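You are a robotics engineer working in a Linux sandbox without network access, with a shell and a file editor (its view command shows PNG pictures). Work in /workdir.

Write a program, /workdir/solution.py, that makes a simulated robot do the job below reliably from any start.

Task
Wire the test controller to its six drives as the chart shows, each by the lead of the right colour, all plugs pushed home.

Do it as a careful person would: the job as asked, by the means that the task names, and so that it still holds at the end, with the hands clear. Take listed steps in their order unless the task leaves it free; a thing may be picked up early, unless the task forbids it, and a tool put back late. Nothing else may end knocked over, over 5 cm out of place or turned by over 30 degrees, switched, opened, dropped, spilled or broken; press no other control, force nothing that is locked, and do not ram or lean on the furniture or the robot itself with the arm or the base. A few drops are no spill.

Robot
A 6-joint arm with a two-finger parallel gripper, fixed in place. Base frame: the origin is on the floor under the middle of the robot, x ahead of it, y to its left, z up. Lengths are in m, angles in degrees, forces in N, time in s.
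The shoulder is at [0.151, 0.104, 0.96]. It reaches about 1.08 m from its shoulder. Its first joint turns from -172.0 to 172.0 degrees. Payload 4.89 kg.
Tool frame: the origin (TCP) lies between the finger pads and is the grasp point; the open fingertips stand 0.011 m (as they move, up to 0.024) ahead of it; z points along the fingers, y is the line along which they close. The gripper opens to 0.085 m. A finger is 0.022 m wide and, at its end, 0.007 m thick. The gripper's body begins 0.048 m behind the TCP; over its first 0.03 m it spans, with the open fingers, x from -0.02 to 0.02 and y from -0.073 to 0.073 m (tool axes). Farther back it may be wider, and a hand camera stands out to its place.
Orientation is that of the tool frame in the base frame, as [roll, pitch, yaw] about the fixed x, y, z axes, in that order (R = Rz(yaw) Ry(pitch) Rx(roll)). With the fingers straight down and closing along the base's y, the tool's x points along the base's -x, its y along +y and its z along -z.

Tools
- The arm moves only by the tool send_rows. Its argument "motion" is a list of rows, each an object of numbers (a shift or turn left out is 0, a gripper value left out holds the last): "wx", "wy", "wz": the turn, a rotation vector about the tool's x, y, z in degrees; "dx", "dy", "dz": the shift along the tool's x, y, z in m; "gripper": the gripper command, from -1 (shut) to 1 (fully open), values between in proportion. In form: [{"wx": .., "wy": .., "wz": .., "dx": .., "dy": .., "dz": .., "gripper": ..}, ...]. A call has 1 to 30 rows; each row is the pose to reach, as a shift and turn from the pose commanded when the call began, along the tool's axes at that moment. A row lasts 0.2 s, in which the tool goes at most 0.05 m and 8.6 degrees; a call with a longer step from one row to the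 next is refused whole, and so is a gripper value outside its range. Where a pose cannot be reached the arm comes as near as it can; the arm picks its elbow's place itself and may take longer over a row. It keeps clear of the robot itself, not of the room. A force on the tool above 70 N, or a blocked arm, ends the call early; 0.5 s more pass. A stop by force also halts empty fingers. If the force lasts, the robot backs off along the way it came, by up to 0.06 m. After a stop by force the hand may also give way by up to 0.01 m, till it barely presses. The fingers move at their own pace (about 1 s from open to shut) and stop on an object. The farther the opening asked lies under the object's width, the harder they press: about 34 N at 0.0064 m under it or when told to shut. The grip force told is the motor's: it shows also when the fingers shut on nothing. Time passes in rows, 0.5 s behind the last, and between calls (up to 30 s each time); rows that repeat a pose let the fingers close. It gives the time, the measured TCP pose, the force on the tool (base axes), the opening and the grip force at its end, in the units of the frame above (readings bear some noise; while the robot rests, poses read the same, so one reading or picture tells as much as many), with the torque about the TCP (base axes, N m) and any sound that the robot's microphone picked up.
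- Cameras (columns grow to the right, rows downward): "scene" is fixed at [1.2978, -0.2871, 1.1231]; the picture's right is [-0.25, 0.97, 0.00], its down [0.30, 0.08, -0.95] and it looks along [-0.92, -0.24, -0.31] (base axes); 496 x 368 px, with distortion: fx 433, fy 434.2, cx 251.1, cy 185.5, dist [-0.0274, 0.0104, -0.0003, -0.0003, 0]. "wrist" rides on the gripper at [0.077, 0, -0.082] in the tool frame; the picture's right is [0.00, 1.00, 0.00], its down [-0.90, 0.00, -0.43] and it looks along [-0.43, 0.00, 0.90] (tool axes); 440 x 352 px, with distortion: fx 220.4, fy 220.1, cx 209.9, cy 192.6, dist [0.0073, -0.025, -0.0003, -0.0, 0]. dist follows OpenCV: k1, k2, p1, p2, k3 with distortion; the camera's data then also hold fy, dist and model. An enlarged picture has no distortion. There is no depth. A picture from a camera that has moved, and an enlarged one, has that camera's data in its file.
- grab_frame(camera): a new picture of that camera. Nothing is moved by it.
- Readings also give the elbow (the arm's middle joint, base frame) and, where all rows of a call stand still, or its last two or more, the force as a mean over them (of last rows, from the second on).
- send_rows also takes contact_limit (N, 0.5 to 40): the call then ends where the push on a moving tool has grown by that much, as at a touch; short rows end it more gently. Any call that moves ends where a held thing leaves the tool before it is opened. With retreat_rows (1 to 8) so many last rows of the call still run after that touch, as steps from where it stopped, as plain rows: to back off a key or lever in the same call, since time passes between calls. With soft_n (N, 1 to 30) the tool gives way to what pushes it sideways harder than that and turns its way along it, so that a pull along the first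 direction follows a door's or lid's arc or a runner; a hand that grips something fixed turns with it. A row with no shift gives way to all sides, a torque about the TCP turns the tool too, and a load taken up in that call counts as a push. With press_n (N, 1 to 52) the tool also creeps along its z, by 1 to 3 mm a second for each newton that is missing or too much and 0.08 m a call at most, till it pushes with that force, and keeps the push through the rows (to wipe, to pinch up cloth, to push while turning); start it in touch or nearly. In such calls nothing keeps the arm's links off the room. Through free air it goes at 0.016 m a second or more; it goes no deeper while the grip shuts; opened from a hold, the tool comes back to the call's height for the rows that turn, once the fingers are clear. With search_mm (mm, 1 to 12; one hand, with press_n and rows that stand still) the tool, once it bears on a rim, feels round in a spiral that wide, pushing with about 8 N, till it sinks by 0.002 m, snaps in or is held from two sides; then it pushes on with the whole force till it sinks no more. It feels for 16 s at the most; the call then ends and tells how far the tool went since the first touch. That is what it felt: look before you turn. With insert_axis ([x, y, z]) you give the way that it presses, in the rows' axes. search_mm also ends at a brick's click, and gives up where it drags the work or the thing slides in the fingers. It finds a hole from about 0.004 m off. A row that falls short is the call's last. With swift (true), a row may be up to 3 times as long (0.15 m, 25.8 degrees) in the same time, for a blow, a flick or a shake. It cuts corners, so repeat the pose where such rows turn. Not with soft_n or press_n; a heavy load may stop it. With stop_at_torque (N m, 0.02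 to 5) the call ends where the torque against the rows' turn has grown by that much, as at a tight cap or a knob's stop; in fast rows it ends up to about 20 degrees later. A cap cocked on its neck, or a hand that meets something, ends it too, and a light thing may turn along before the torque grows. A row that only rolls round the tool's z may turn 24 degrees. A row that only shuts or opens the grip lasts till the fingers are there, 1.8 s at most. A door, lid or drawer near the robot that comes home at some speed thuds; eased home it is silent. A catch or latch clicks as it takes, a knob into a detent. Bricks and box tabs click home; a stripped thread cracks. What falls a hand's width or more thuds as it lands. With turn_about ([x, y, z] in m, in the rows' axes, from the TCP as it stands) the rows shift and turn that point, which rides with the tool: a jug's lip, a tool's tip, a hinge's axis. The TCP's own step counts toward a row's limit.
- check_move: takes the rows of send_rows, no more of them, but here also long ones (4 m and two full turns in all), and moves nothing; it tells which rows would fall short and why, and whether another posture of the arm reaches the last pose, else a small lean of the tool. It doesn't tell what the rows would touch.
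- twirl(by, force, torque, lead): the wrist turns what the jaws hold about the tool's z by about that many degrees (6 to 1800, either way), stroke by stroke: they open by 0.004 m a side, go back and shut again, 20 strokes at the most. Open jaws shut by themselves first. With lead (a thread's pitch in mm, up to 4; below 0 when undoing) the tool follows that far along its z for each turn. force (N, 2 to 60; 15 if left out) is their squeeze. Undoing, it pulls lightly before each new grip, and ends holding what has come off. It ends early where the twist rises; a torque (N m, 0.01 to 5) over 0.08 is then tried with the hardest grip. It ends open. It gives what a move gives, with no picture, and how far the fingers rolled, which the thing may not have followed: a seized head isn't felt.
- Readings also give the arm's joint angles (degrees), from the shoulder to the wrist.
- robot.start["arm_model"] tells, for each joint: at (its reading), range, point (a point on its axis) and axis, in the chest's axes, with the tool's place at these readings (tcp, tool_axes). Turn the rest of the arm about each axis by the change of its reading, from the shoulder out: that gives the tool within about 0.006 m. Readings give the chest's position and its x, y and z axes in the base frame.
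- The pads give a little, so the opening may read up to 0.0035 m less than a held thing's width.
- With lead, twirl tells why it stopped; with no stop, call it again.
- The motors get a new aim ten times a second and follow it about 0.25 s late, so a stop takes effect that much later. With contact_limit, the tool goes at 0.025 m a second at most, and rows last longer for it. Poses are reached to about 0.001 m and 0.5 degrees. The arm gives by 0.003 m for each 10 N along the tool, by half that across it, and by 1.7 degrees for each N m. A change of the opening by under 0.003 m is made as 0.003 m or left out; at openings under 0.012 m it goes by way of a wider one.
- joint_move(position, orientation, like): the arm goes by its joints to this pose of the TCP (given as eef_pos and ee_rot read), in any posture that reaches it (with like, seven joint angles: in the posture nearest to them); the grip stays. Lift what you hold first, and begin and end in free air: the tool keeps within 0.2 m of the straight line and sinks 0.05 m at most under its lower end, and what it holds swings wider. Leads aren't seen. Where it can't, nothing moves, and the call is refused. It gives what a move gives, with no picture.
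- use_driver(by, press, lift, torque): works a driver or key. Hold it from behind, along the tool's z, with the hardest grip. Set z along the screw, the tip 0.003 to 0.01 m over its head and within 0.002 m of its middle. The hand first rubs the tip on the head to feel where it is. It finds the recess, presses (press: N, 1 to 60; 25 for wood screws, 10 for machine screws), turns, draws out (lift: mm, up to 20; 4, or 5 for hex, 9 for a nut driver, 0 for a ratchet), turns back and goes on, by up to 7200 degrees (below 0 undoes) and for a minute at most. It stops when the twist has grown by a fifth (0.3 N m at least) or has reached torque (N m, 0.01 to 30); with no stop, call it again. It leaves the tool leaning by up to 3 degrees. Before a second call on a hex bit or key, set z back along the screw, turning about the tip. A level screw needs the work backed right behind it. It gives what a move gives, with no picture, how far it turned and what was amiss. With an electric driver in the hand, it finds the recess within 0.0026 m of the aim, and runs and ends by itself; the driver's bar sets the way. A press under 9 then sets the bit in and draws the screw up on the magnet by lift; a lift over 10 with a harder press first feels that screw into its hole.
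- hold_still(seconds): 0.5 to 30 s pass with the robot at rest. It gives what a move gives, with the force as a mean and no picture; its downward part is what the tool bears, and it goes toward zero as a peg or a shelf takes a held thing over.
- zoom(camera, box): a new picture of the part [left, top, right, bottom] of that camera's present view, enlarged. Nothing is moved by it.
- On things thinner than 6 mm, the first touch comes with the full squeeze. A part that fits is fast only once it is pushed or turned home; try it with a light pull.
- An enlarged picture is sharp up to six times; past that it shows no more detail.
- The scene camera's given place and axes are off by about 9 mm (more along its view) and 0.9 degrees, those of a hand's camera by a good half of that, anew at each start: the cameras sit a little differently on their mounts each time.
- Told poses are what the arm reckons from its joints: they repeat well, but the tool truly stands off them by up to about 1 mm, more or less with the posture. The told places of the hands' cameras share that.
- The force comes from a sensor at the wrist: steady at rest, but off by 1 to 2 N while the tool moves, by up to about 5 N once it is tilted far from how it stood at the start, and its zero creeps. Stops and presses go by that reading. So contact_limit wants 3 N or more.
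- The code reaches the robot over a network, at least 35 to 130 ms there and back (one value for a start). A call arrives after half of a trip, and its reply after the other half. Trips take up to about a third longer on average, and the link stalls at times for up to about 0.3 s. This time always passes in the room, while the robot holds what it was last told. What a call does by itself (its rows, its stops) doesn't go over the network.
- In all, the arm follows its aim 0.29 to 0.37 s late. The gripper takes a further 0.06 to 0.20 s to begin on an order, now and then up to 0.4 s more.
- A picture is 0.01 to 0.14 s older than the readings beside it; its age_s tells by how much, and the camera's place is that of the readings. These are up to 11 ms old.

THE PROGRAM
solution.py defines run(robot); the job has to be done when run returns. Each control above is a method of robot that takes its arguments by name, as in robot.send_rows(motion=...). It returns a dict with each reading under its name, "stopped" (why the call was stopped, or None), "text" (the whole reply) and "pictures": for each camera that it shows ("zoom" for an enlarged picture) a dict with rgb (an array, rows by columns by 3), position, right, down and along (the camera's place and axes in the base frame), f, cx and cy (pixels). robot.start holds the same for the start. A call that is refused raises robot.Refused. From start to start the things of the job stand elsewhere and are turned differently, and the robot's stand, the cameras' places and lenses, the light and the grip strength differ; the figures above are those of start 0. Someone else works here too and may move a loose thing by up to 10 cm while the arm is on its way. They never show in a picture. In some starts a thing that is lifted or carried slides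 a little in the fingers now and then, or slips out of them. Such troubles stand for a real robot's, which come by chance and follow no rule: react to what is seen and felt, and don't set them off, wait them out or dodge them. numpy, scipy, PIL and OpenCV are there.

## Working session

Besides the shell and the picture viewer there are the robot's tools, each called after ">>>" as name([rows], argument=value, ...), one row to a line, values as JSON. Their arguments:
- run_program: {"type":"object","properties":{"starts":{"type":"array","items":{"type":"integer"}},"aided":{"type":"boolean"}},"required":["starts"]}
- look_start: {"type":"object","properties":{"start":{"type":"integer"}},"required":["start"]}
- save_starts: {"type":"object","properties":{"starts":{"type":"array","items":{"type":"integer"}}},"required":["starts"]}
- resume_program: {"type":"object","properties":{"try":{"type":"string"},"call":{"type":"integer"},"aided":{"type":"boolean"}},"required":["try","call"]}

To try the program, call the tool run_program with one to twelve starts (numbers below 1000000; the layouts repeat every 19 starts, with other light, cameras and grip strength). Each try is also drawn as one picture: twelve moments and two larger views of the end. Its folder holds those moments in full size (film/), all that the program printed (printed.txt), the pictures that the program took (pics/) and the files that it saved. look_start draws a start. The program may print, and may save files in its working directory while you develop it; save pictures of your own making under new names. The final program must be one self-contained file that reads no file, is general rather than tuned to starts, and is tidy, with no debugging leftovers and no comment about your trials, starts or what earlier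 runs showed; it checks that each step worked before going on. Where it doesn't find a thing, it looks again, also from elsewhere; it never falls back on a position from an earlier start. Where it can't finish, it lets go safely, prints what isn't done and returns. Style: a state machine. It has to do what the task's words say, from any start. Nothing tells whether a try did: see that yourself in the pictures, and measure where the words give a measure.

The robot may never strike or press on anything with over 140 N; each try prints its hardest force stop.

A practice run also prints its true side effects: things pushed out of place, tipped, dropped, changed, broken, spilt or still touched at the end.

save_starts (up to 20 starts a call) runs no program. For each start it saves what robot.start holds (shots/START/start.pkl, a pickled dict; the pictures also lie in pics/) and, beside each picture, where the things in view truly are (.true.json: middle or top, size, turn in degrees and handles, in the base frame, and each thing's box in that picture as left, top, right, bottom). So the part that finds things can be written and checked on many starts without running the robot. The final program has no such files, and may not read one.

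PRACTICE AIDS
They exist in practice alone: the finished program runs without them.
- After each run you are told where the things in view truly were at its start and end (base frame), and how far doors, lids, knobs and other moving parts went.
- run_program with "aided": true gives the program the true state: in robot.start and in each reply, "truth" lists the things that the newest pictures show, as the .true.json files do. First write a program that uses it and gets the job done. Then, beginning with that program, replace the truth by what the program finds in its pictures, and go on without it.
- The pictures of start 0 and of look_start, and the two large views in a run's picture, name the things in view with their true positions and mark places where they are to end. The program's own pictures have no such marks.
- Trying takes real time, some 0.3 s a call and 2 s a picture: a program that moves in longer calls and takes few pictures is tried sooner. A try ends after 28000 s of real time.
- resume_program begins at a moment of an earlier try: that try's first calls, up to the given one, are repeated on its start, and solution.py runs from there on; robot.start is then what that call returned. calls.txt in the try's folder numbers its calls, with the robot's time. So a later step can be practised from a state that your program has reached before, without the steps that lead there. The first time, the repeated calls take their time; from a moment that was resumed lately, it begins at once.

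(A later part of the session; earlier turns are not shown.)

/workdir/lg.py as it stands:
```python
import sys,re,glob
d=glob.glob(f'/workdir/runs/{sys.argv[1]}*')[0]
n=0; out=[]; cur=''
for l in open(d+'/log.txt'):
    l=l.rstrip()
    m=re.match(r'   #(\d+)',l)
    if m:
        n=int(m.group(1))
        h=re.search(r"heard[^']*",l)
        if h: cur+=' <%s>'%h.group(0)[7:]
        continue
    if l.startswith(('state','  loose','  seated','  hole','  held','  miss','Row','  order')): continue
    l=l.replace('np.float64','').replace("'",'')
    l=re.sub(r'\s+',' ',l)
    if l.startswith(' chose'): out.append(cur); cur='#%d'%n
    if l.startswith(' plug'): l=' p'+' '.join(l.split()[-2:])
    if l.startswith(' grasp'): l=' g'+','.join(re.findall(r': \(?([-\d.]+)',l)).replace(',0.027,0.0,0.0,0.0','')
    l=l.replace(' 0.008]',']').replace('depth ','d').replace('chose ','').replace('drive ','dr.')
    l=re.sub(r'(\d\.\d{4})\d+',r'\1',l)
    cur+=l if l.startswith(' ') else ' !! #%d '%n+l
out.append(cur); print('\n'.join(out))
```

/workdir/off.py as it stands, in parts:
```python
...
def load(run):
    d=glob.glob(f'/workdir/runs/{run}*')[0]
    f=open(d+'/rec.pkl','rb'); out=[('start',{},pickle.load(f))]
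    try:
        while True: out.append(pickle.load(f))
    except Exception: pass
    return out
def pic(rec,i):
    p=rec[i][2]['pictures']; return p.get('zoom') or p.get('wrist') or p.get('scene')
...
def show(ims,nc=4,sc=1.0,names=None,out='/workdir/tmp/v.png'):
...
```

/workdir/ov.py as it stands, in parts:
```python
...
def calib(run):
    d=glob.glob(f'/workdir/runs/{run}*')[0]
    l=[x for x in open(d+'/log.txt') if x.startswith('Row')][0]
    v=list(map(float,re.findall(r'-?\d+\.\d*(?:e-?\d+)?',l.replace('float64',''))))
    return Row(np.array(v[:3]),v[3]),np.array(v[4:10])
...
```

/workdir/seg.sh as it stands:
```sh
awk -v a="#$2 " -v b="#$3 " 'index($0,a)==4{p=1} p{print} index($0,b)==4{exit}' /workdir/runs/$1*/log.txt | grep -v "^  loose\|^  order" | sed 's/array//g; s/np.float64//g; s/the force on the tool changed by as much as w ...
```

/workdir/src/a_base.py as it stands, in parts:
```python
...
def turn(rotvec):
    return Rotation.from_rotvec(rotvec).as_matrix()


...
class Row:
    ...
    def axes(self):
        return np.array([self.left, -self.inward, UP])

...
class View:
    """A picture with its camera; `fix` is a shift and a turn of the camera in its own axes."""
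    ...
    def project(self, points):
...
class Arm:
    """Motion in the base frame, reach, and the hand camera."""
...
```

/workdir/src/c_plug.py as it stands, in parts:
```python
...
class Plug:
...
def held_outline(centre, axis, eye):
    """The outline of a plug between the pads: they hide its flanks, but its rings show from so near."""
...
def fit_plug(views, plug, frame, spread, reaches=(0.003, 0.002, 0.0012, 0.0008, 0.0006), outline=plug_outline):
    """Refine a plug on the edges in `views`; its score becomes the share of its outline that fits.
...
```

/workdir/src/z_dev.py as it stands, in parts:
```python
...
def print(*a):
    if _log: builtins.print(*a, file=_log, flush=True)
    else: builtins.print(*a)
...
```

```bash
cd /workdir && for s in 416 403 399 402 408 412; do echo == $s; python3 lg.py 019_start$s | grep "!!\|drag\|caught\|trapped\|standing\|backed\|pop\|anew\|hooked\|unclear\|slid\|aside" | cut -c1-260; done; cat src/c_plug.py
```

```text
== 416
#19 green [-0.143 0.098] -> aside p0.83 0.99 g0.0 p0.87 0.93 aside [-0.14 0.2] curl -1.0
#141 purple [-0.08 0.187] -> D p0.88 0.98 g2.093,0.027,0.028,0.0,0.0 p0.87 0.87 touch -0.0009 unclear hold 0.14 False unclear hold 0.39 True !! #155 line_up: the plug sits badly in the fingers aside [-0.03 0.2]
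#164 purple [-0.06 0.172] -> D p0.88 0.96 g2.165,0.027,0.04,0.0,0.0 p0.91 0.95 touch -0.0002 unclear hold 0.12 False unclear hold 0.34 False !! #178 line_up: the plug sits badly in the fingers aside [-0.03 0.2]
#187 purple [-0.059 0.198] -> D p0.89 0.95 g1.686,0.027,0.024,0.0,0.0 p0.91 0.98 unclear hold 0.19 True unclear hold 0.39 False !! #200 line_up: the plug sits badly in the fingers aside [-0.03 0.2]
#209 purple [-0.034 0.21] -> D p0.89 0.96 g0.0 p0.87 0.96 !! #218 carry: the plug has slipped
#242 red [0.196 0.135] -> dr.A [0.1 0.21] p0.86 1.0 g0.0 p0.9 0.95 slid [-0.1 -0. -0.4] -3 d0.0094 <snap> d0.0132
#343 green [0.23 0.187] -> dr.C p0.92 0.98 g0.0 p0.92 0.94 d0.0079 <snap> d0.0124 !! #382 filled 12 home 12 picks 17 troubles 4 t 707.0
== 403
#19 green [-0.203 0.106] -> aside p0.78 0.99 g0.0 p0.86 0.97 aside [-0.2 0.2]
#35 orange [-0.268 0.145] -> aside p0.85 0.94 g0.0 p0.91 0.95 aside [-0.26 0.21] curl 1.0
#72 white [-0.134 0.19] -> F p0.93 0.96 g0.188 p0.9 0.92 touch -0.0029 slid [0.4 0. 0.9] 0 d0.0078 <snap> d0.011
#92 green [-0.203 0.158] -> aside p0.86 1.0 g0.01 p0.91 0.96 touch 0.0008 aside [-0.13 0.2] curl -1.0
#152 red [0.142 0.119] -> A [0.28 0.22] p0.92 0.97 g0.0 p0.92 0.96 slid [-0.4 0.1 0.2] -3 d0.0081 <snap> d0.0127
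#213 yellow [0.15 0.119] -> dr.E p0.77 0.98 g0.0982 p0.83 0.92 slid [0.8 0. 1. ] -3 d0.0068 <snap> d0.0112 curl 1.0
#233 green [-0.088 0.198] -> C [0.28 0.22] p0.85 0.98 g0.0 p0.87 0.97 !! #242 lay_out: a move fell short (stopped in row 5: the held thing left the tool; the commanded pose is now the measured one) curl -1.0
#246 orange [-0.251 0.218] -> B [-0.22 0.2] p0.76 0.95 g0.005 p0.86 0.97 touch 0.0008 d0.0077 <snap> d0.0121 trapped orange
#268 orange anew from port B to port B [-0.21 0.2] -0.8749 p0.8 1.0 g0.0 p0.8 0.82 <pop> d0.0083 <snap> d0.0123
#335 green [0.011 0.127] -> C p0.84 0.98 g0.362 p0.91 0.99 touch -0.003 d0.0091 <snap> d0.0135 !! #375 filled 12 home 12 picks 17 troubles 1 t 679.4
== 399
#19 white [-0.074 0.108] -> aside p0.82 0.99 g0.0 p0.87 0.94 aside [0.02 0.2] curl 1.0
#115 green [-0.195 0.076] -> C [0.17 0.21] p0.86 0.98 g0.0 p0.84 0.94 d0.008 <snap> d0.0124 trapped green
#136 green anew from port C to port C [0.17 0.21] 0.9583 p0.73 0.99 g0.0 p0.79 0.83 <pop> d0.0091 <snap> d0.013
#278 white [-0.173 0.185] -> F p0.91 0.99 g0.0 p0.86 0.89 d0.009 <snap> d0.0131 !! #317 filled 12 home 12 picks 14 troubles 0 t 583.6
== 402
#19 orange [-0.328 0.057] -> aside p0.92 1.0 g0.0 p0.91 0.94 aside [-0.32 0.2]
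#35 green [-0.165 0.085] -> aside p0.85 0.97 g0.0 p0.85 0.93 aside [-0.16 0.2] curl 1.0
#131 orange [-0.317 0.248] -> dr.B [0.07 0.21] p0.25 0.68 g1.273,0.027,0.012,0.0,0.0 p0.24 0.24 !! #136 take_plug: the plug has moved curl 1.0
#262 orange [-0.317 0.247] -> dr.B [0.07 0.21] p0.27 0.68 g4.312,0.027,0.016,0.0,0.0 p0.28 0.27 !! #267 take_plug: the plug has moved
#273 orange [-0.317 0.248] -> drag drag [-0.3141 0.2381 0.008 ] 0.16 end [-0.3207 0.247 0.008 ] to [-0.12 0.12] gap 0.0034 curl -1.0
#310 orange [-0.157 0.213] -> dr.B p0.88 0.99 g0.0 p0.89 0.94 d0.0089 <snap> d0.0128 !! #349 filled 12 home 12 picks 17 troubles 2 t 653.6
== 408
#120 green anew from port C to port C [0.19 0.22] 0.1250 p0.78 0.99 g0.0 p0.78 0.83 <pop> d0.0086 <snap> d0.0128
#161 orange [-0.346 0.08] -> aside p0.92 1.0 g0.0 p0.94 0.98 aside [-0.26 0.2] curl 1.0
#278 purple [-0.21 0.177] -> dr.D p0.85 0.99 g0.0 p0.9 0.96 d0.0087 <snap> d0.013 !! #317 filled 12 home 12 picks 14 troubles 0 t 591.0
== 412
#59 white [-0.139 0.072] -> aside p0.92 0.94 g0.0 p0.95 0.98 aside [-0.17 0.21] curl 1.0
#261 purple anew from port D to port D [-0.28 0.21] -0.1666 p0.78 0.99 g0.0 p0.75 0.8 <pop> d0.0086 <snap> d0.0132
#283 purple anew from port D to the dr.for port D [-0.01 0.2] -4.7369e-16 p0.79 0.99 g0.0 p0.82 0.83 <pop> d0.0083 <snap> d0.0124
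#305 purple [-0.046 0.208] -> D p0.92 0.97 g0.0 p0.94 0.95 d0.0075 <snap> d0.012 !! #344 filled 12 home 12 picks 15 troubles 0 t 647.4


# ----------------------------------------------------------------------------------- colours

# Hue range and least saturation of each lead, once the bench's own colour is divided out.
HUES = {"red": (-14, 10.5, 0.46), "orange": (10.5, 29, 0.48), "yellow": (29, 62, 0.46),
        "green": (85, 178, 0.27), "purple": (255, 330, 0.3)}
COLOURS = (*HUES, "white")


def ramp(values, middle, width):
    return np.clip((values - middle) / width + 0.5, 0, 1).astype(np.float32)


def bench_colour(rgb, otherwise):
    pixels = rgb[::3, ::3].reshape(-1, 3).astype(np.float32)
    red, green, blue = pixels.T
    bluish = (blue > 1.08 * red) & (blue > 0.97 * green) & (green > 1.03 * red) & (blue > 70) & (blue < 1.6 * red)
    return np.median(pixels[bluish], axis=0) if bluish.mean() > 0.02 else otherwise


def colour_maps(rgb, bench):
    """For each lead's colour and for the bare bench, how much each pixel looks like it (0 to 1)."""
    relative = cv2.GaussianBlur(rgb.astype(np.float32), (0, 0), 0.5) / np.float32(bench_colour(rgb, bench))
    hue, saturation, value = cv2.split(cv2.cvtColor(relative, cv2.COLOR_RGB2HSV))
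    hue = (hue + 25) % 360 - 25
    maps = {name: ramp(saturation, least, 0.18) * ramp(value, 0.3, 0.2) * ((hue > low) & (hue <= high))
            for name, (low, high, least) in HUES.items()}
    neutral = ramp(relative[..., 0] / np.maximum(relative[..., 2], 0.01), 1.1, 0.08) * ramp(-saturation, -0.4, 0.08)
    maps["white"] = neutral * ramp(relative[..., 1], 1.05, 0.35) * (hue < 70)
    _, saturation, value = cv2.split(cv2.cvtColor(cv2.GaussianBlur(relative, (0, 0), 1.2), cv2.COLOR_RGB2HSV))
    maps["bare"] = np.float32((saturation < 0.13) & (value > 0.55))
    return maps


# ------------------------------------------------------------------------------------- plugs

# A plug's corners from the cord to the tip: distance along its axis from the barrel's middle, radius.
PLUG_PROFILE = 0.001 * np.array([(-22, 2), (-22, 3.4), (-12, 5.1), (-12, 6.6), (-10.6, 8), (10.6, 8), (12, 7),
                                 (12.6, 8), (19.2, 8), (20, 7.2), (20, 4.5), (31, 4.5), (32, 3.5), (32, 0)])
PLUG_REAR, BARREL_REAR, BARREL_FRONT, PLUG_SHOULDER, PLUG_TIP = -0.022, -0.012, 0.012, 0.020, 0.032
PLUG_RINGS = PLUG_PROFILE[[4, 7]]
PLUG_RADIUS = 0.008
CORD_RADIUS = 0.002
CORD_LENGTH = 0.35


@dataclass
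class Plug:
    colour: str
    centre: np.ndarray      # the middle of the barrel
    axis: np.ndarray        # toward the tip
    score: float = 0.0

    def along(self, distance):
        return self.centre + distance * self.axis


def plug_radius(along):
    return np.interp(along, PLUG_PROFILE[:, 0] + 1e-7 * np.arange(len(PLUG_PROFILE)), PLUG_PROFILE[:, 1],
                     left=CORD_RADIUS, right=0.0)


def plug_outline(centre, axis, eye):
    """Points of a plug's outline as seen from `eye`, and their outward normals."""
    eye_along = (eye - centre) @ axis
    toward = eye - centre - eye_along * axis
    distance = np.linalg.norm(toward)
    toward = toward / distance
    side = np.cross(axis, toward)
    edges = np.diff(PLUG_PROFILE, axis=0)
    tilts = np.arctan2(-edges[:, 1], edges[:, 0])
    samples = []
    for (start, radius), (length, growth), tilt in zip(PLUG_PROFILE, edges, tilts):
        if length > 0.004:
            share = np.linspace(0.08, 0.92, round(length / 0.0015))
            along, radii = start + share * length, radius + share * growth
            cosine = np.clip((radii - np.tan(tilt) * (eye_along - along)) / distance, -1, 1)
            samples.append(np.column_stack([along, radii, np.arccos(cosine), np.full(len(share), tilt)]))
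    for (along, radius), before, after in zip(PLUG_PROFILE[1:], tilts, tilts[1:]):
        count = round(np.pi * radius / 0.001)
        angles = (np.arange(count) + 0.5) * np.pi / count
        tilt = np.arctan((radius - distance * np.cos(angles)) / (eye_along - along + 1e-9))
        corner = np.column_stack([np.full(count, along), np.full(count, radius), angles, tilt])
        samples.append(corner[(tilt >= before) & (tilt <= after)])
    samples = np.vstack(samples)
    along, radius, angle, tilt = np.vstack([samples, samples * [1, 1, -1, 1]]).T[..., None]
    outward = np.cos(angle) * toward + np.sin(angle) * side
    points = centre + along * axis + radius * outward
    normals = np.cos(tilt) * outward + np.sin(tilt) * axis
    sight = points[:, None] - centre + unit(eye - points)[:, None] * np.arange(0.001, 0.02, 0.001)[:, None]
    depth = sight @ axis
    hidden = np.linalg.norm(sight - depth[..., None] * axis, axis=-1) < plug_radius(depth) - 0.00015
    visible = ~hidden.any(axis=1)
    return points[visible], normals[visible]


def held_outline(centre, axis, eye):
    """The outline of a plug between the pads: they hide its flanks, but its rings show from so near."""
    points, normals = plug_outline(centre, axis, eye)
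    side = unit(np.cross(axis, eye - centre))
    angles = np.radians(np.arange(-50, 51, 7))[:, None]
    arc = np.cos(angles) * np.cross(side, axis) + np.sin(angles) * side
    for along, radius in PLUG_RINGS:
        ring = centre + along * axis + radius * arc
        points = np.vstack([points, ring])
        normals = np.vstack([normals, unit(np.cross(np.cross(axis, arc), eye - ring))])
    shown = np.abs((points - centre) @ side) < 0.0068
    return points[shown], normals[shown]


def find_edges(view, points, normals, reach):
    """How far along its normal each outline point finds an edge in the picture, and how clear it is."""
    pixel = np.linalg.norm(points.mean(axis=0) - view.place) / view.focal[0]
    step = pixel / 2
    offsets = np.arange(-round(reach / step) - 3, round(reach / step) + 4) * step
    tangents = np.cross(normals, unit(points - view.place))
    lines = points[:, None] + offsets[:, None] * normals[:, None]
    image = np.sqrt(view.rgb.astype(np.float32) + 20)
    colours = np.mean([view.sample(lines + shift * pixel * tangents[:, None], image)[0] for shift in (-1, 0, 1)], 0)
    slope = np.linalg.norm(ndimage.gaussian_filter1d(colours, 1.6, axis=1, order=1), axis=-1)
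    weighted = slope * np.exp(-0.5 * (offsets / (0.8 * reach)) ** 2)
    weighted[:, 1:-1] *= (slope[:, 1:-1] >= slope[:, :-2]) & (slope[:, 1:-1] >= slope[:, 2:])
    best = weighted[:, 2:-2].argmax(axis=1) + 2
    before, peak, after = (slope[np.arange(len(points)), best + k] for k in (-1, 0, 1))
    found = offsets[best] + step * np.clip(0.5 * (before - after) / np.minimum(before - 2 * peak + after, -1e-9), -1, 1)
    clear = np.clip(weighted[np.arange(len(points)), best] / 0.3, 0, 1)
    return found, clear * view.inside(view.project(points), 3)


def fit_plug(views, plug, frame, spread, reaches=(0.003, 0.002, 0.0012, 0.0008, 0.0006), outline=plug_outline):
    """Refine a plug on the edges in `views`; its score becomes the share of its outline that fits.

    `spread` tells how far the pose may be off: three shifts and three turns along the columns of `frame`.
    """
    change = np.zeros(6)
    centre, axis = plug.centre, plug.axis
    for reach in reaches:
        slopes, misses, clears = [], [], []
        for view in views:
            points, normals = outline(centre, axis, view.place)
            found, clear = find_edges(view, points, normals, reach)
            slopes.append(np.hstack([normals @ frame, np.cross(points - centre, normals) @ frame]))
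            misses.append(found)
            clears.append(clear)
        slopes, misses, clears = np.vstack(slopes), np.concatenate(misses), np.concatenate(clears)
        step, left, tolerance = np.zeros(6), misses, max(0.4 * reach, 0.0002)
        for _ in range(6):
            weights = clears / (1 + (left / tolerance) ** 2) ** 2 / (3 * tolerance) ** 2
            normal = slopes.T @ (slopes * weights[:, None]) + np.diag(1 / spread ** 2)
            step = np.linalg.solve(normal, slopes.T @ (weights * misses) - change / spread ** 2)
            left = misses - slopes @ step
        change += step
        centre, axis = centre + frame @ step[:3], turn(frame @ step[3:]) @ axis
    return Plug(plug.colour, centre, axis, float(np.mean((np.abs(left) < 0.0004) * (clears > 0.3))))


def fit_lying_plug(view, plug):
    """Refine a plug that was spotted; if it fits badly, it is also sought a little turned and shifted."""
    frame, spread = hand_axes(heading_of(plug.axis)), np.array([0.004, 0.004, 0.003, 0.01, 0.1, 0.15])
    fits = []
    for shift, angle in product((0, -0.003, 0.003), (0, -0.14, 0.14)):
        fits.append(fit_plug([view], Plug(plug.colour, plug.along(shift), turn(angle * UP) @ plug.axis), frame, spread))
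        if fits[-1].score > 0.75:
            break
    return max(fits, key=lambda fit: fit.score)


def right_way_round(view, bench, plug):
    """A white plug's two ends look much alike: the rear is the brighter one and has the cord."""
    white, brightness = colour_maps(view.rgb, bench)["white"], grey(view.rgb) + 1
    middle, side = plug.along((BARREL_REAR + PLUG_SHOULDER) / 2), unit(np.cross(UP, plug.axis))

    def like_rear(way):
        fan = np.array([turn(angle * UP) @ way for angle in np.radians(np.arange(-30, 31, 5))])
        cords = middle + 0.027 * way + fan[:, None] * np.arange(0.004, 0.018, 0.001)[:, None]
        bands = [patch(middle + along * way, way, side, 0.003, half_width, 0.0005)
                 for along, half_width in ((0.012, 0.006), (0.021, 0.003))]
        return (view.sample(cords, white)[0].mean(axis=1).max()
                + sum(np.log(view.sample(band, brightness)[0].mean()) for band in bands))

    if like_rear(-plug.axis) > like_rear(plug.axis):
        return plug
    return fit_lying_plug(view, Plug(plug.colour, 2 * middle - plug.centre, -plug.axis))


def fit_held_plug(view, expected, hand):
    """The plug between the fingers; it is sought farther afield if it isn't as expected."""
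    spread = np.array([0.004, 0.0015, 0.004, 0.01, 0.2, 0.015])
    best = fit_plug([view], expected, hand, spread, outline=held_outline)
    if best.score < 0.8:
        for along, down, pitch in product((0, -0.005, 0.005, -0.01, 0.01), (0, -0.005, 0.005), (0, -0.25, 0.25)):
            start = Plug(expected.colour, expected.along(along) + down * hand[:, 2],
                         turn(pitch * hand[:, 1]) @ expected.axis)
            found = fit_plug([view], start, hand, spread, outline=held_outline)
            if found.score > max(best.score + 0.05, 0.72) and found.axis @ expected.axis > np.cos(0.4):
                best = found
    return best


def colour_share(view, maps, plug):
    """How much of a plug's barrel shows its colour."""
    points = patch(plug.centre, plug.axis, unit(np.cross(UP, plug.axis)), 0.008, 0.004, 0.001)
    return float(np.mean(np.prod(view.sample(points, maps[plug.colour]), axis=0)))


def seated_outline(centre, axis, eye):
    """The outline of a plug whose pin is in a socket."""
    points, normals = plug_outline(centre, axis, eye)
    shown = (points - centre) @ axis < PLUG_SHOULDER - 0.001
    return points[shown], normals[shown]


def fit_seated_plug(view, bench, home):
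    """The plug that sits in a socket, at `home` or standing out from it; None if there is none of its colour."""
    frame, spread = hand_axes(heading_of(home.axis)), np.array([0.004, 0.002, 0.0005, 0.01, 0.02, 0.03])
    fits = [fit_plug([view], Plug(home.colour, home.along(-out), home.axis), frame, spread, outline=seated_outline)
            for out in (0.0, 0.0025, 0.005, 0.0075, 0.01)]
    best = max(fits, key=lambda fit: fit.score)
    print("  seated", home.colour, round(1000 * (home.centre - best.centre) @ home.axis, 1), round(best.score, 2), round(colour_share(view, colour_maps(view.rgb, bench), best), 2))  # DEV
    return best if best.score > 0.4 and colour_share(view, colour_maps(view.rgb, bench), best) > 0.3 else None


def plug_pattern(colour, heading, step):
    """Weights that sum a colour map to about 1 over a plug that lies along `heading`, and less elsewhere."""
    reach = round(0.04 / step)
    rows, columns = np.mgrid[-reach:reach + 1, -reach:reach + 1] * step
    along = columns * np.cos(heading) + rows * np.sin(heading)
    aside = np.abs(rows * np.cos(heading) - columns * np.sin(heading))

    def part(rear, front, inner, outer):
        mask = ramp(along, rear, step) * ramp(-along, -front, step) * ramp(-aside, -outer, step)
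        mask = mask * ramp(aside, inner, step) if inner else mask
        return mask / mask.sum()

    pattern = (0.7 * part(-0.011, 0.011, 0, 0.007) + 0.2 * part(-0.021, -0.013, 0, 0.0035)
               + 0.1 * part(-0.028, -0.023, 0, 0.0018)
               - 0.5 * part(-0.012, 0.016, 0.0105, 0.0135) - 0.25 * part(-0.026, -0.016, 0.0065, 0.0105))
    if colour == "white":
        return pattern - 0.15 * part(0.034, 0.039, 0, 0.004)
    return pattern - 0.4 * part(0.015, 0.03, 0, 0.005)


def spot_plugs(colour, image, grid, step, least=0.45):
    """Plugs lying flat in a colour map that is laid out on the level `grid`, the clearest first."""
    thick = cv2.blur(image, (round(0.011 / step) | 1,) * 2)
    seeds = np.argwhere((thick > 0.55) & (thick == ndimage.maximum_filter(thick, round(0.012 / step) | 1)))
    across, down = unit(grid[0, 1] - grid[0, 0]), unit(grid[1, 0] - grid[0, 0])
    headings = np.radians(np.arange(0, 360, 10))
    patterns = [plug_pattern(colour, heading, step) for heading in headings]
    slack = round(0.012 / step)
    pad = len(patterns[0]) // 2 + slack
    padded = np.pad(image, pad)
    plugs, tried = [], []
    for seed in seeds:
        if any(np.linalg.norm(seed - other) * step < 0.008 for other in tried) or len(tried) > 40:
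            continue
        tried.append(seed)
        window = padded[seed[0]:seed[0] + 2 * pad + 1, seed[1]:seed[1] + 2 * pad + 1]
        scores = np.array([cv2.matchTemplate(window, pattern, cv2.TM_CCORR) for pattern in patterns])
        k, i, j = np.unravel_index(scores.argmax(), scores.shape)
        centre = grid[tuple(seed)] + step * ((j - slack) * across + (i - slack) * down)
        axis = np.cos(headings[k]) * across + np.sin(headings[k]) * down
        plugs.append(Plug(colour, centre, axis, float(scores.max())))
    kept = []
    for plug in sorted(plugs, key=lambda plug: -plug.score):
        if plug.score > least and all(np.linalg.norm(plug.centre - other.centre) > 0.0145 for other in kept):
            kept.append(plug)
    return kept
```

```bash
cd /workdir && ls runs/019_start410 runs/019_start410/pics | head -40; cat ov.py; cat src/z_dev.py; cat ds.py
```

```text
runs/019_start410:
calls.txt
film
film.png
log.txt
pics
printed.txt
rec.pkl
solution.py

runs/019_start410/pics:
000_scene.json
000_scene.png
000_wrist.json
000_wrist.png
002_wrist.json
002_wrist.png
005_wrist.json
005_wrist.png
007_wrist.json
007_wrist.png
010_wrist.json
010_wrist.png
012_wrist.json
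012_wrist.png
015_zoom.json
015_zoom.png
017_zoom.json
017_zoom.png
020_zoom.json
020_zoom.png
022_zoom.json
022_zoom.png
023_zoom.json
023_zoom.png
026_zoom.json
026_zoom.png
028_zoom.json
028_zoom.png
034_zoom.json
"""ov.py run [first last]: ortho views of every survey"""
from off import *
import re
def calib(run):
    d=glob.glob(f'/workdir/runs/{run}*')[0]
    l=[x for x in open(d+'/log.txt') if x.startswith('Row')][0]
    v=list(map(float,re.findall(r'-?\d+\.\d*(?:e-?\d+)?',l.replace('float64',''))))
    return Row(np.array(v[:3]),v[3]),np.array(v[4:10])
def surveys(run):
    d=glob.glob(f'/workdir/runs/{run}*')[0]; out=[]; on=False
    for l in open(d+'/log.txt'):
        if l.startswith('state'):
            on=l.split()[1]=='survey'
            if on: out.append([])
        m=re.match(r'   #(\d+) (zoom|grab)',l)
        if on and m: out[-1].append(int(m.group(1)))
    return [o for o in out if o]
def ortho(r,ids,row,fix,h=0.008,step=0.001):
    grid = patch(row.point(0, 0.14, h), -row.left, -row.inward, 0.47, 0.17, step)
    best=np.full(grid.shape[:2],-1e9); rgb=np.zeros(grid.shape,np.uint8)
    for i in ids:
        v=View(pic(r,i),fix); px=v.project(grid)
        m=np.minimum(px,np.array(v.rgb.shape[1::-1])-1-px).min(-1); u=m>best; best=np.maximum(m,best)
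        rgb[u]=v.sample(grid)[0][u]
    return rgb
if __name__=='__main__':
    run=sys.argv[1]; r=load(run); row,fix=calib(run); S=surveys(run)
    sel=eval(sys.argv[2]) if len(sys.argv)>2 else range(len(S))
    S=[S[i] for i in sel]
    show([ortho(r,s[:2],row,fix) for s in S],3 if len(S)>4 else 2,0.55 if len(S)>4 else 0.85,[s[1] for s in S])


# dev harness
import pickle, time, traceback, builtins
_log = open('log.txt', 'w') if __name__ != 'offline' else None
def print(*a):
    if _log: builtins.print(*a, file=_log, flush=True)
    else: builtins.print(*a)
np.set_printoptions(precision=4, suppress=True, linewidth=200)
class _Rec:
    def __init__(s, robot):
        s._r = robot; s.start = robot.start; s.Refused = robot.Refused; s._n = 0
        s._f = open('rec.pkl', 'wb'); pickle.dump(dict(robot.start), s._f)
    def __getattr__(s, name):
        fn = getattr(s._r, name)
        def call(**kw):
            s._n += 1
            try:
                r = fn(**kw)
            except s.Refused as e:
                print('   #%d %s REFUSED %s' % (s._n, name, e)); pickle.dump((name, kw, str(e)), s._f); raise
            pickle.dump((name, kw, dict(r)), s._f); s._f.flush()
            if 'eef_pos' in r:
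                extra = [l for l in r['text'].split('\n') if l.startswith(('heard', 'the tool went'))]
                print('   #%d t=%.1f %s n=%d %s p=%s r=%s F=%s gap=%s %s %s' % (s._n, r['t'], name[:4], len(kw.get('motion', [])), {k: v for k, v in kw.items() if k not in ('motion', 'insert_axis')} or '', r['eef_pos'], r['ee_rot'], r.get('mean force', r['ft_force']), r['finger_gap'], (r['stopped'] or '')[:70], extra or ''))
            else:
                print('   #%d %s' % (s._n, name))
            return r
        return call
_run = run
def run(robot):
    t0 = time.time()
    try:
        _run(_Rec(robot))
    except Exception:
        print(traceback.format_exc()); builtins.print(traceback.format_exc()[-600:])
    _log.close()
    builtins.print('real', int(time.time() - t0), 's;', open('log.txt').read().strip().split('\n')[-1][:300])
"""collect held / top-view pictures of all runs into tmp/ds.pkl"""
from ov import *
def arr(s): return np.array(list(map(float,re.findall(r'-?\d+\.?\d*(?:e-?\d+)?',s.replace('float64','')))))
held,top,seat=[],[],[]
for pre in sys.argv[1:]:
  for d in sorted(glob.glob(f'runs/{pre}*')):
    run=d[5:]
    try: r=load(run); row,fix=calib(run)
    except Exception as e: print(run,e); continue
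    arm=Arm(type('R',(),dict(start=r[0][2]))); bench=bench_colour(pic(r,surveys(run)[0][0])['rgb'],None)
    n=0; state=''; colour=''; k=0
    for l in open(d+'/log.txt'):
        m=re.match(r'   #(\d+) zoom',l)
        if m: n=int(m.group(1))
        if l.startswith('state'): state=l.split()[1]
        if l.startswith('  chose'): colour=l.split()[1]
        if n>450: break
        if l.startswith('  held'):
            a=arr(l); v=View(pic(r,n),fix); axes=v.told_axes@arm.mount_axes.T; place=v.told_place-axes@arm.mount_place
            held.append(dict(run=run,n=n,colour=colour,state=state,pic=pic(r,n),fix=fix,axes=axes,place=place,was=a[7:13],seen=a[13:19],score=a[6],bench=bench))
        if l.startswith('  plug') and state=='inspect':
            a=arr(l); top.append(dict(run=run,n=n,colour=colour,pic=pic(r,n),fix=fix,row=(row.origin,row.heading),centre=row.point(*a[:3]),axis=a[3:6],score=a[6],bench=bench))
print(len(held),len(top)); pickle.dump((held,top),open('tmp/ds.pkl','wb'))
```

```bash
cd /workdir && cat off.py; cat > uh.py <<'EOF'
"""uh.py prefix: montage of unclear holds"""
from ov import *
ims,labs=[],[]
for d in sorted(glob.glob(f'runs/{sys.argv[1]}*')):
    run=d[5:]; r=None; n=0
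    for l in open(d+'/log.txt'):
        m=re.match(r'   #(\d+) zoom',l)
        if m: n=int(m.group(1))
        if l.startswith('  unclear'):
            r=r or load(run)
            ims.append(pic(r,n)['rgb']); labs.append(f'{run[-3:]} {n} {l.split()[2]}')
print(len(ims),ims[0].shape)
show(ims,4,0.85*440/ims[0].shape[1],labs)
EOF
python3 uh.py 019
```

```text
import pickle, glob, os, sys

SRC=sorted(f for f in glob.glob('/workdir/src/[a-s]_*.py'))
for _f in SRC: exec(compile(open(_f).read(),_f,'exec'))
np.set_printoptions(precision=4,suppress=True,linewidth=200)
def load(run):
    d=glob.glob(f'/workdir/runs/{run}*')[0]
    f=open(d+'/rec.pkl','rb'); out=[('start',{},pickle.load(f))]
    try:
        while True: out.append(pickle.load(f))
    except Exception: pass
    return out
def pic(rec,i):
    p=rec[i][2]['pictures']; return p.get('zoom') or p.get('wrist') or p.get('scene')
def pics(rec): return [i for i in range(1,len(rec)) if isinstance(rec[i][2],dict) and rec[i][2].get('pictures')]
def show(ims,nc=4,sc=1.0,names=None,out='/workdir/tmp/v.png'):
    H=int(ims[0].shape[0]*sc); W=int(ims[0].shape[1]*sc); o=[]
    for k,i in enumerate(ims):
        if i.ndim==2: i=np.dstack([i]*3)
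        i=cv2.resize(np.ascontiguousarray(np.clip(i,0,255).astype(np.uint8)[:,:,::-1]),(W,H),interpolation=cv2.INTER_CUBIC if sc>=1 else cv2.INTER_AREA)
        if names: cv2.putText(i,str(names[k]),(4,14),0,0.5,(0,0,255),1)
        o.append(i)
    while len(o)%nc: o.append(np.zeros_like(o[0]))
    cv2.imwrite(out,np.vstack([np.hstack(o[i:i+nc]) for i in range(0,len(o),nc)]))
import json
def truth(layout):
    th={}
    for c in ['scene','wrist']:
        for t in json.load(open(f'/workdir/shots/{layout%19}/pics/000_{c}.true.json'))['things']:
            if 'plug' in t['name']: th[tuple(t['centre'])]=t
    return list(th.values())
def draw(view,plug,im=None,sc=1,col=(0,255,255)):
    if im is None: im=cv2.resize(view.rgb,None,fx=sc,fy=sc,interpolation=cv2.INTER_CUBIC)
    P,N=plug_outline(plug.centre,plug.axis,view.place)
    for u in (view.project(P)+0.5)*sc-0.5: cv2.circle(im,(int(round(u[0])),int(round(u[1]))),1,col,-1)
    return im
12 (351, 440, 3)
```

View /workdir/tmp/v.png

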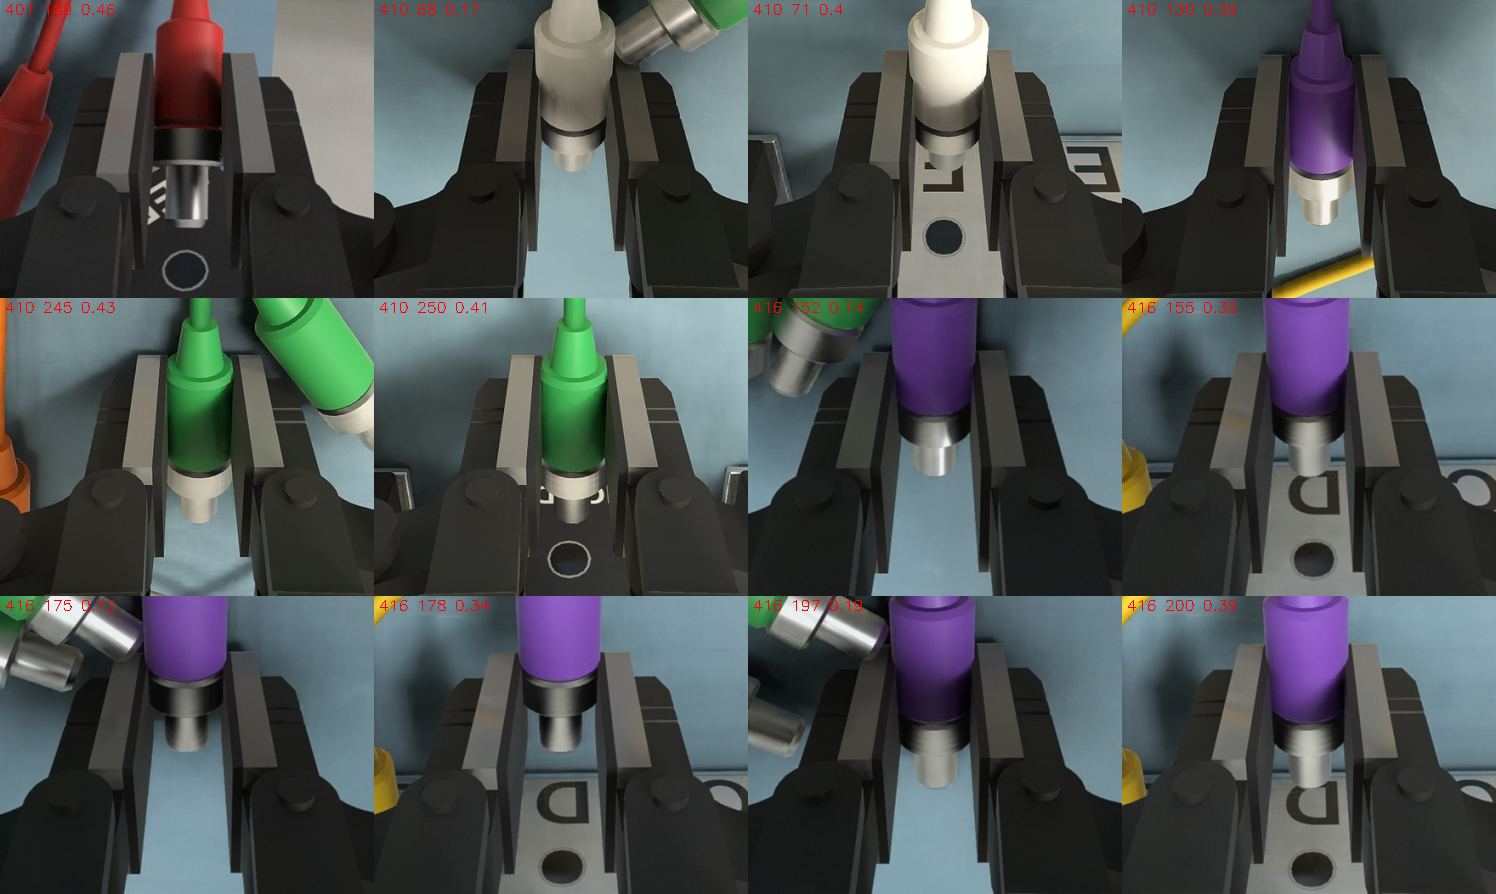

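```bash
cd /workdir && cat > t20.py <<'EOF'
from ov import *
cases=[('019_start401',189),('019_start410',68),('019_start410',71),('019_start410',130),('019_start410',245),('019_start410',250),('019_start416',152),('019_start416',155),('019_start416',175),('019_start416',178),('019_start416',197),('019_start416',200)]
ims,labs=[],[]
R={}
out=[]
for run,n in cases:
    if run not in R: R[run]=load(run)
    r=R[run]; row,fix=calib(run); arm=Arm(type('R',(),dict(start=r[0][2])))
    v=View(pic(r,n),fix); axes=v.told_axes@arm.mount_axes.T; place=v.told_place-axes@arm.mount_place
    out.append(dict(run=run,n=n,pic=pic(r,n),fix=fix,axes=axes,place=place))
    exp=Plug('red',place+axes@np.array([0,0.0023,0.018]),axes@np.array([-1.,0,0]))
    spread = np.array([0.004, 0.0015, 0.004, 0.01, 0.2, 0.015])
    fits=[]
    for along, down, pitch in product(np.arange(-0.02,0.0101,0.004), (0, -0.004, 0.004,-0.008), (0, -0.25, 0.25,-0.5,0.5)):
        start = Plug('red', exp.along(along) + down * axes[:, 2], turn(pitch * axes[:, 1]) @ exp.axis)
        fits.append(fit_plug([v], start, axes, spread, outline=held_outline))
    fits.sort(key=lambda f:-f.score)
    e=fit_plug([v], exp, axes, spread, outline=held_outline)
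    b=fits[0]
    print(run,n,'direct',round(e.score,2),(e.centre-place)@axes,'best',round(b.score,2),(b.centre-place)@axes,b.axis@axes)
    im=v.rgb.copy(); P,N=held_outline(b.centre,b.axis,v.place)
    for u in v.project(P): cv2.circle(im,(int(round(u[0])),int(round(u[1]))),1,(0,255,255),-1)
    ims.append(im); labs.append(f'{run[-3:]} {n} {b.score:.2f}')
pickle.dump(out,open('tmp/unclear.pkl','wb'))
show(ims,4,0.85,labs)
EOF
python3 t20.py; bash seg.sh 019_start410 243 246 250; grep -n "held" runs/019_start410/log.txt | head -8 | cut -c1-230
```

```text
019_start401 189 direct 0.38 [0.0015 0.0022 0.0193] best 0.52 [0.0028 0.0023 0.0136] [-0.8413 -0.0001  0.5406]
019_start410 68 direct 0.12 [-0.0001  0.0022  0.0179] best 0.81 [0.0133 0.0023 0.0132] [-0.9781  0.0003  0.2082]
019_start410 71 direct 0.34 [0.0004 0.0018 0.0182] best 0.75 [0.0133 0.0023 0.0132] [-0.9769  0.003   0.2136]
019_start410 130 direct 0.91 [0.0006 0.0023 0.0168] best 0.95 [0.0015 0.0023 0.0158] [-0.9999 -0.0003  0.0114]
019_start410 245 direct 0.97 [0.001  0.0023 0.0171] best 0.98 [0.0018 0.0023 0.0163] [-1.      0.0028  0.0045]
019_start410 250 direct 0.97 [0.0006 0.0024 0.0175] best 0.97 [0.0006 0.0024 0.0175] [-0.9999 -0.0012 -0.012 ]
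019_start416 152 direct 0.12 [0.0003 0.0025 0.0176] best 0.36 [0.0142 0.0026 0.0189] [-0.9972  0.0019 -0.0754]
019_start416 155 direct 0.26 [0.0002 0.0026 0.0176] best 0.46 [-0.0078  0.002   0.0107] [-0.8847 -0.0005  0.4661]
019_start416 175 direct 0.15 [0.0001 0.0028 0.0179] best 0.34 [0.0121 0.0023 0.014 ] [-0.8614 -0.0012  0.508 ]
019_start416 178 direct 0.43 [0.     0.0014 0.0186] best 0.53 [-0.0033  0.0021  0.0145] [-0.817   0.0004  0.5766]
019_start416 197 direct 0.24 [0.0008 0.0025 0.0179] best 0.44 [0.009  0.0025 0.0138] [-0.8932  0.0015  0.4496]
019_start416 200 direct 0.27 [0.0005 0.0025 0.0188] best 0.48 [0.0182 0.0022 0.0087] [-0.9995  0.0029  0.0309]
   #243 t=459.2 send n=1  p=[0.1263, -0.4345, 0.7647] r=[-179.5, 0.0, 81.1] F=[-0.1, 0.0, -0.4] gap=0.0221  
   #244 t=460.6 send n=1  p=[0.1263, -0.4345, 0.7648] r=[-179.6, 0.0, 81.1] F=[0.23, 0.06, -0.25] gap=0.0152  
   #245 zoom
  unclear hold 0.43 False
state lay_out
   #246 t=465.4 send n=18  p=[0.125, -0.5005, 1.1661] r=[179.8, -0.3, 90.0] F=[0.2, 0.5, -1.8] gap=0.0152  
59:  held (array([0.0002, 0.0023, 0.0183]), array([-1.    ,  0.    , -0.0017])) 0.98 was (array([0.0002, 0.    , 0.0183]), array([-1.    ,  0.    , -0.0017])) seen [0.001  0.0023 0.0168] [-1.      0.0012  0.0021]
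103:  held (array([0.0009, 0.0023, 0.0186]), array([-1.    ,  0.    ,  0.0035])) 0.95 was (array([0.0009, 0.    , 0.0186]), array([-1.    ,  0.    ,  0.0035])) seen [0.0013 0.0023 0.0166] [-1.      0.0059  0.0028]
112:  held (array([0.0009, 0.0024, 0.0186]), array([-1.    ,  0.    ,  0.0035])) 0.95 was (array([0.0009, 0.0023, 0.0186]), array([-1.    ,  0.    ,  0.0035])) seen [0.001  0.0024 0.0168] [-1.      0.003  -0.0024]
208:  held (array([0.0007, 0.0023, 0.0183]), array([-1.    ,  0.    , -0.0001])) 0.95 was (array([ 0.0007, -0.    ,  0.0183]), array([-1.    ,  0.    , -0.0001])) seen [0.001  0.0023 0.0161] [-0.9997  0.0029  0.0245]
215:  held (array([0.0007, 0.0023, 0.0183]), array([-1.    ,  0.    , -0.0001])) 0.97 was (array([0.0007, 0.0023, 0.0183]), array([-1.    ,  0.    , -0.0001])) seen [0.0008 0.0023 0.0163] [-0.9998  0.0039  0.0209]
259:  held (array([0.    , 0.0023, 0.0171]), array([-1.,  0.,  0.])) 0.98 was (array([ 0.    , -0.    ,  0.0171]), array([-1.,  0.,  0.])) seen [0.0009 0.0023 0.0159] [-1.      0.0019  0.0048]
268:  held (array([0.    , 0.0024, 0.0171]), array([-1.,  0.,  0.])) 0.88 was (array([0.    , 0.0023, 0.0171]), array([-1.,  0.,  0.])) seen [0.0003 0.0024 0.0165] [-1.      0.0013 -0.006 ]
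318:  held (array([-0.0003,  0.0023,  0.0183]), array([-1.    ,  0.    , -0.0035])) 0.94 was (array([-0.0003,  0.    ,  0.0183]), array([-1.    ,  0.    , -0.0035])) seen [0.0001 0.0023 0.0172] [-0.9999  0.004  -0.0123]
```

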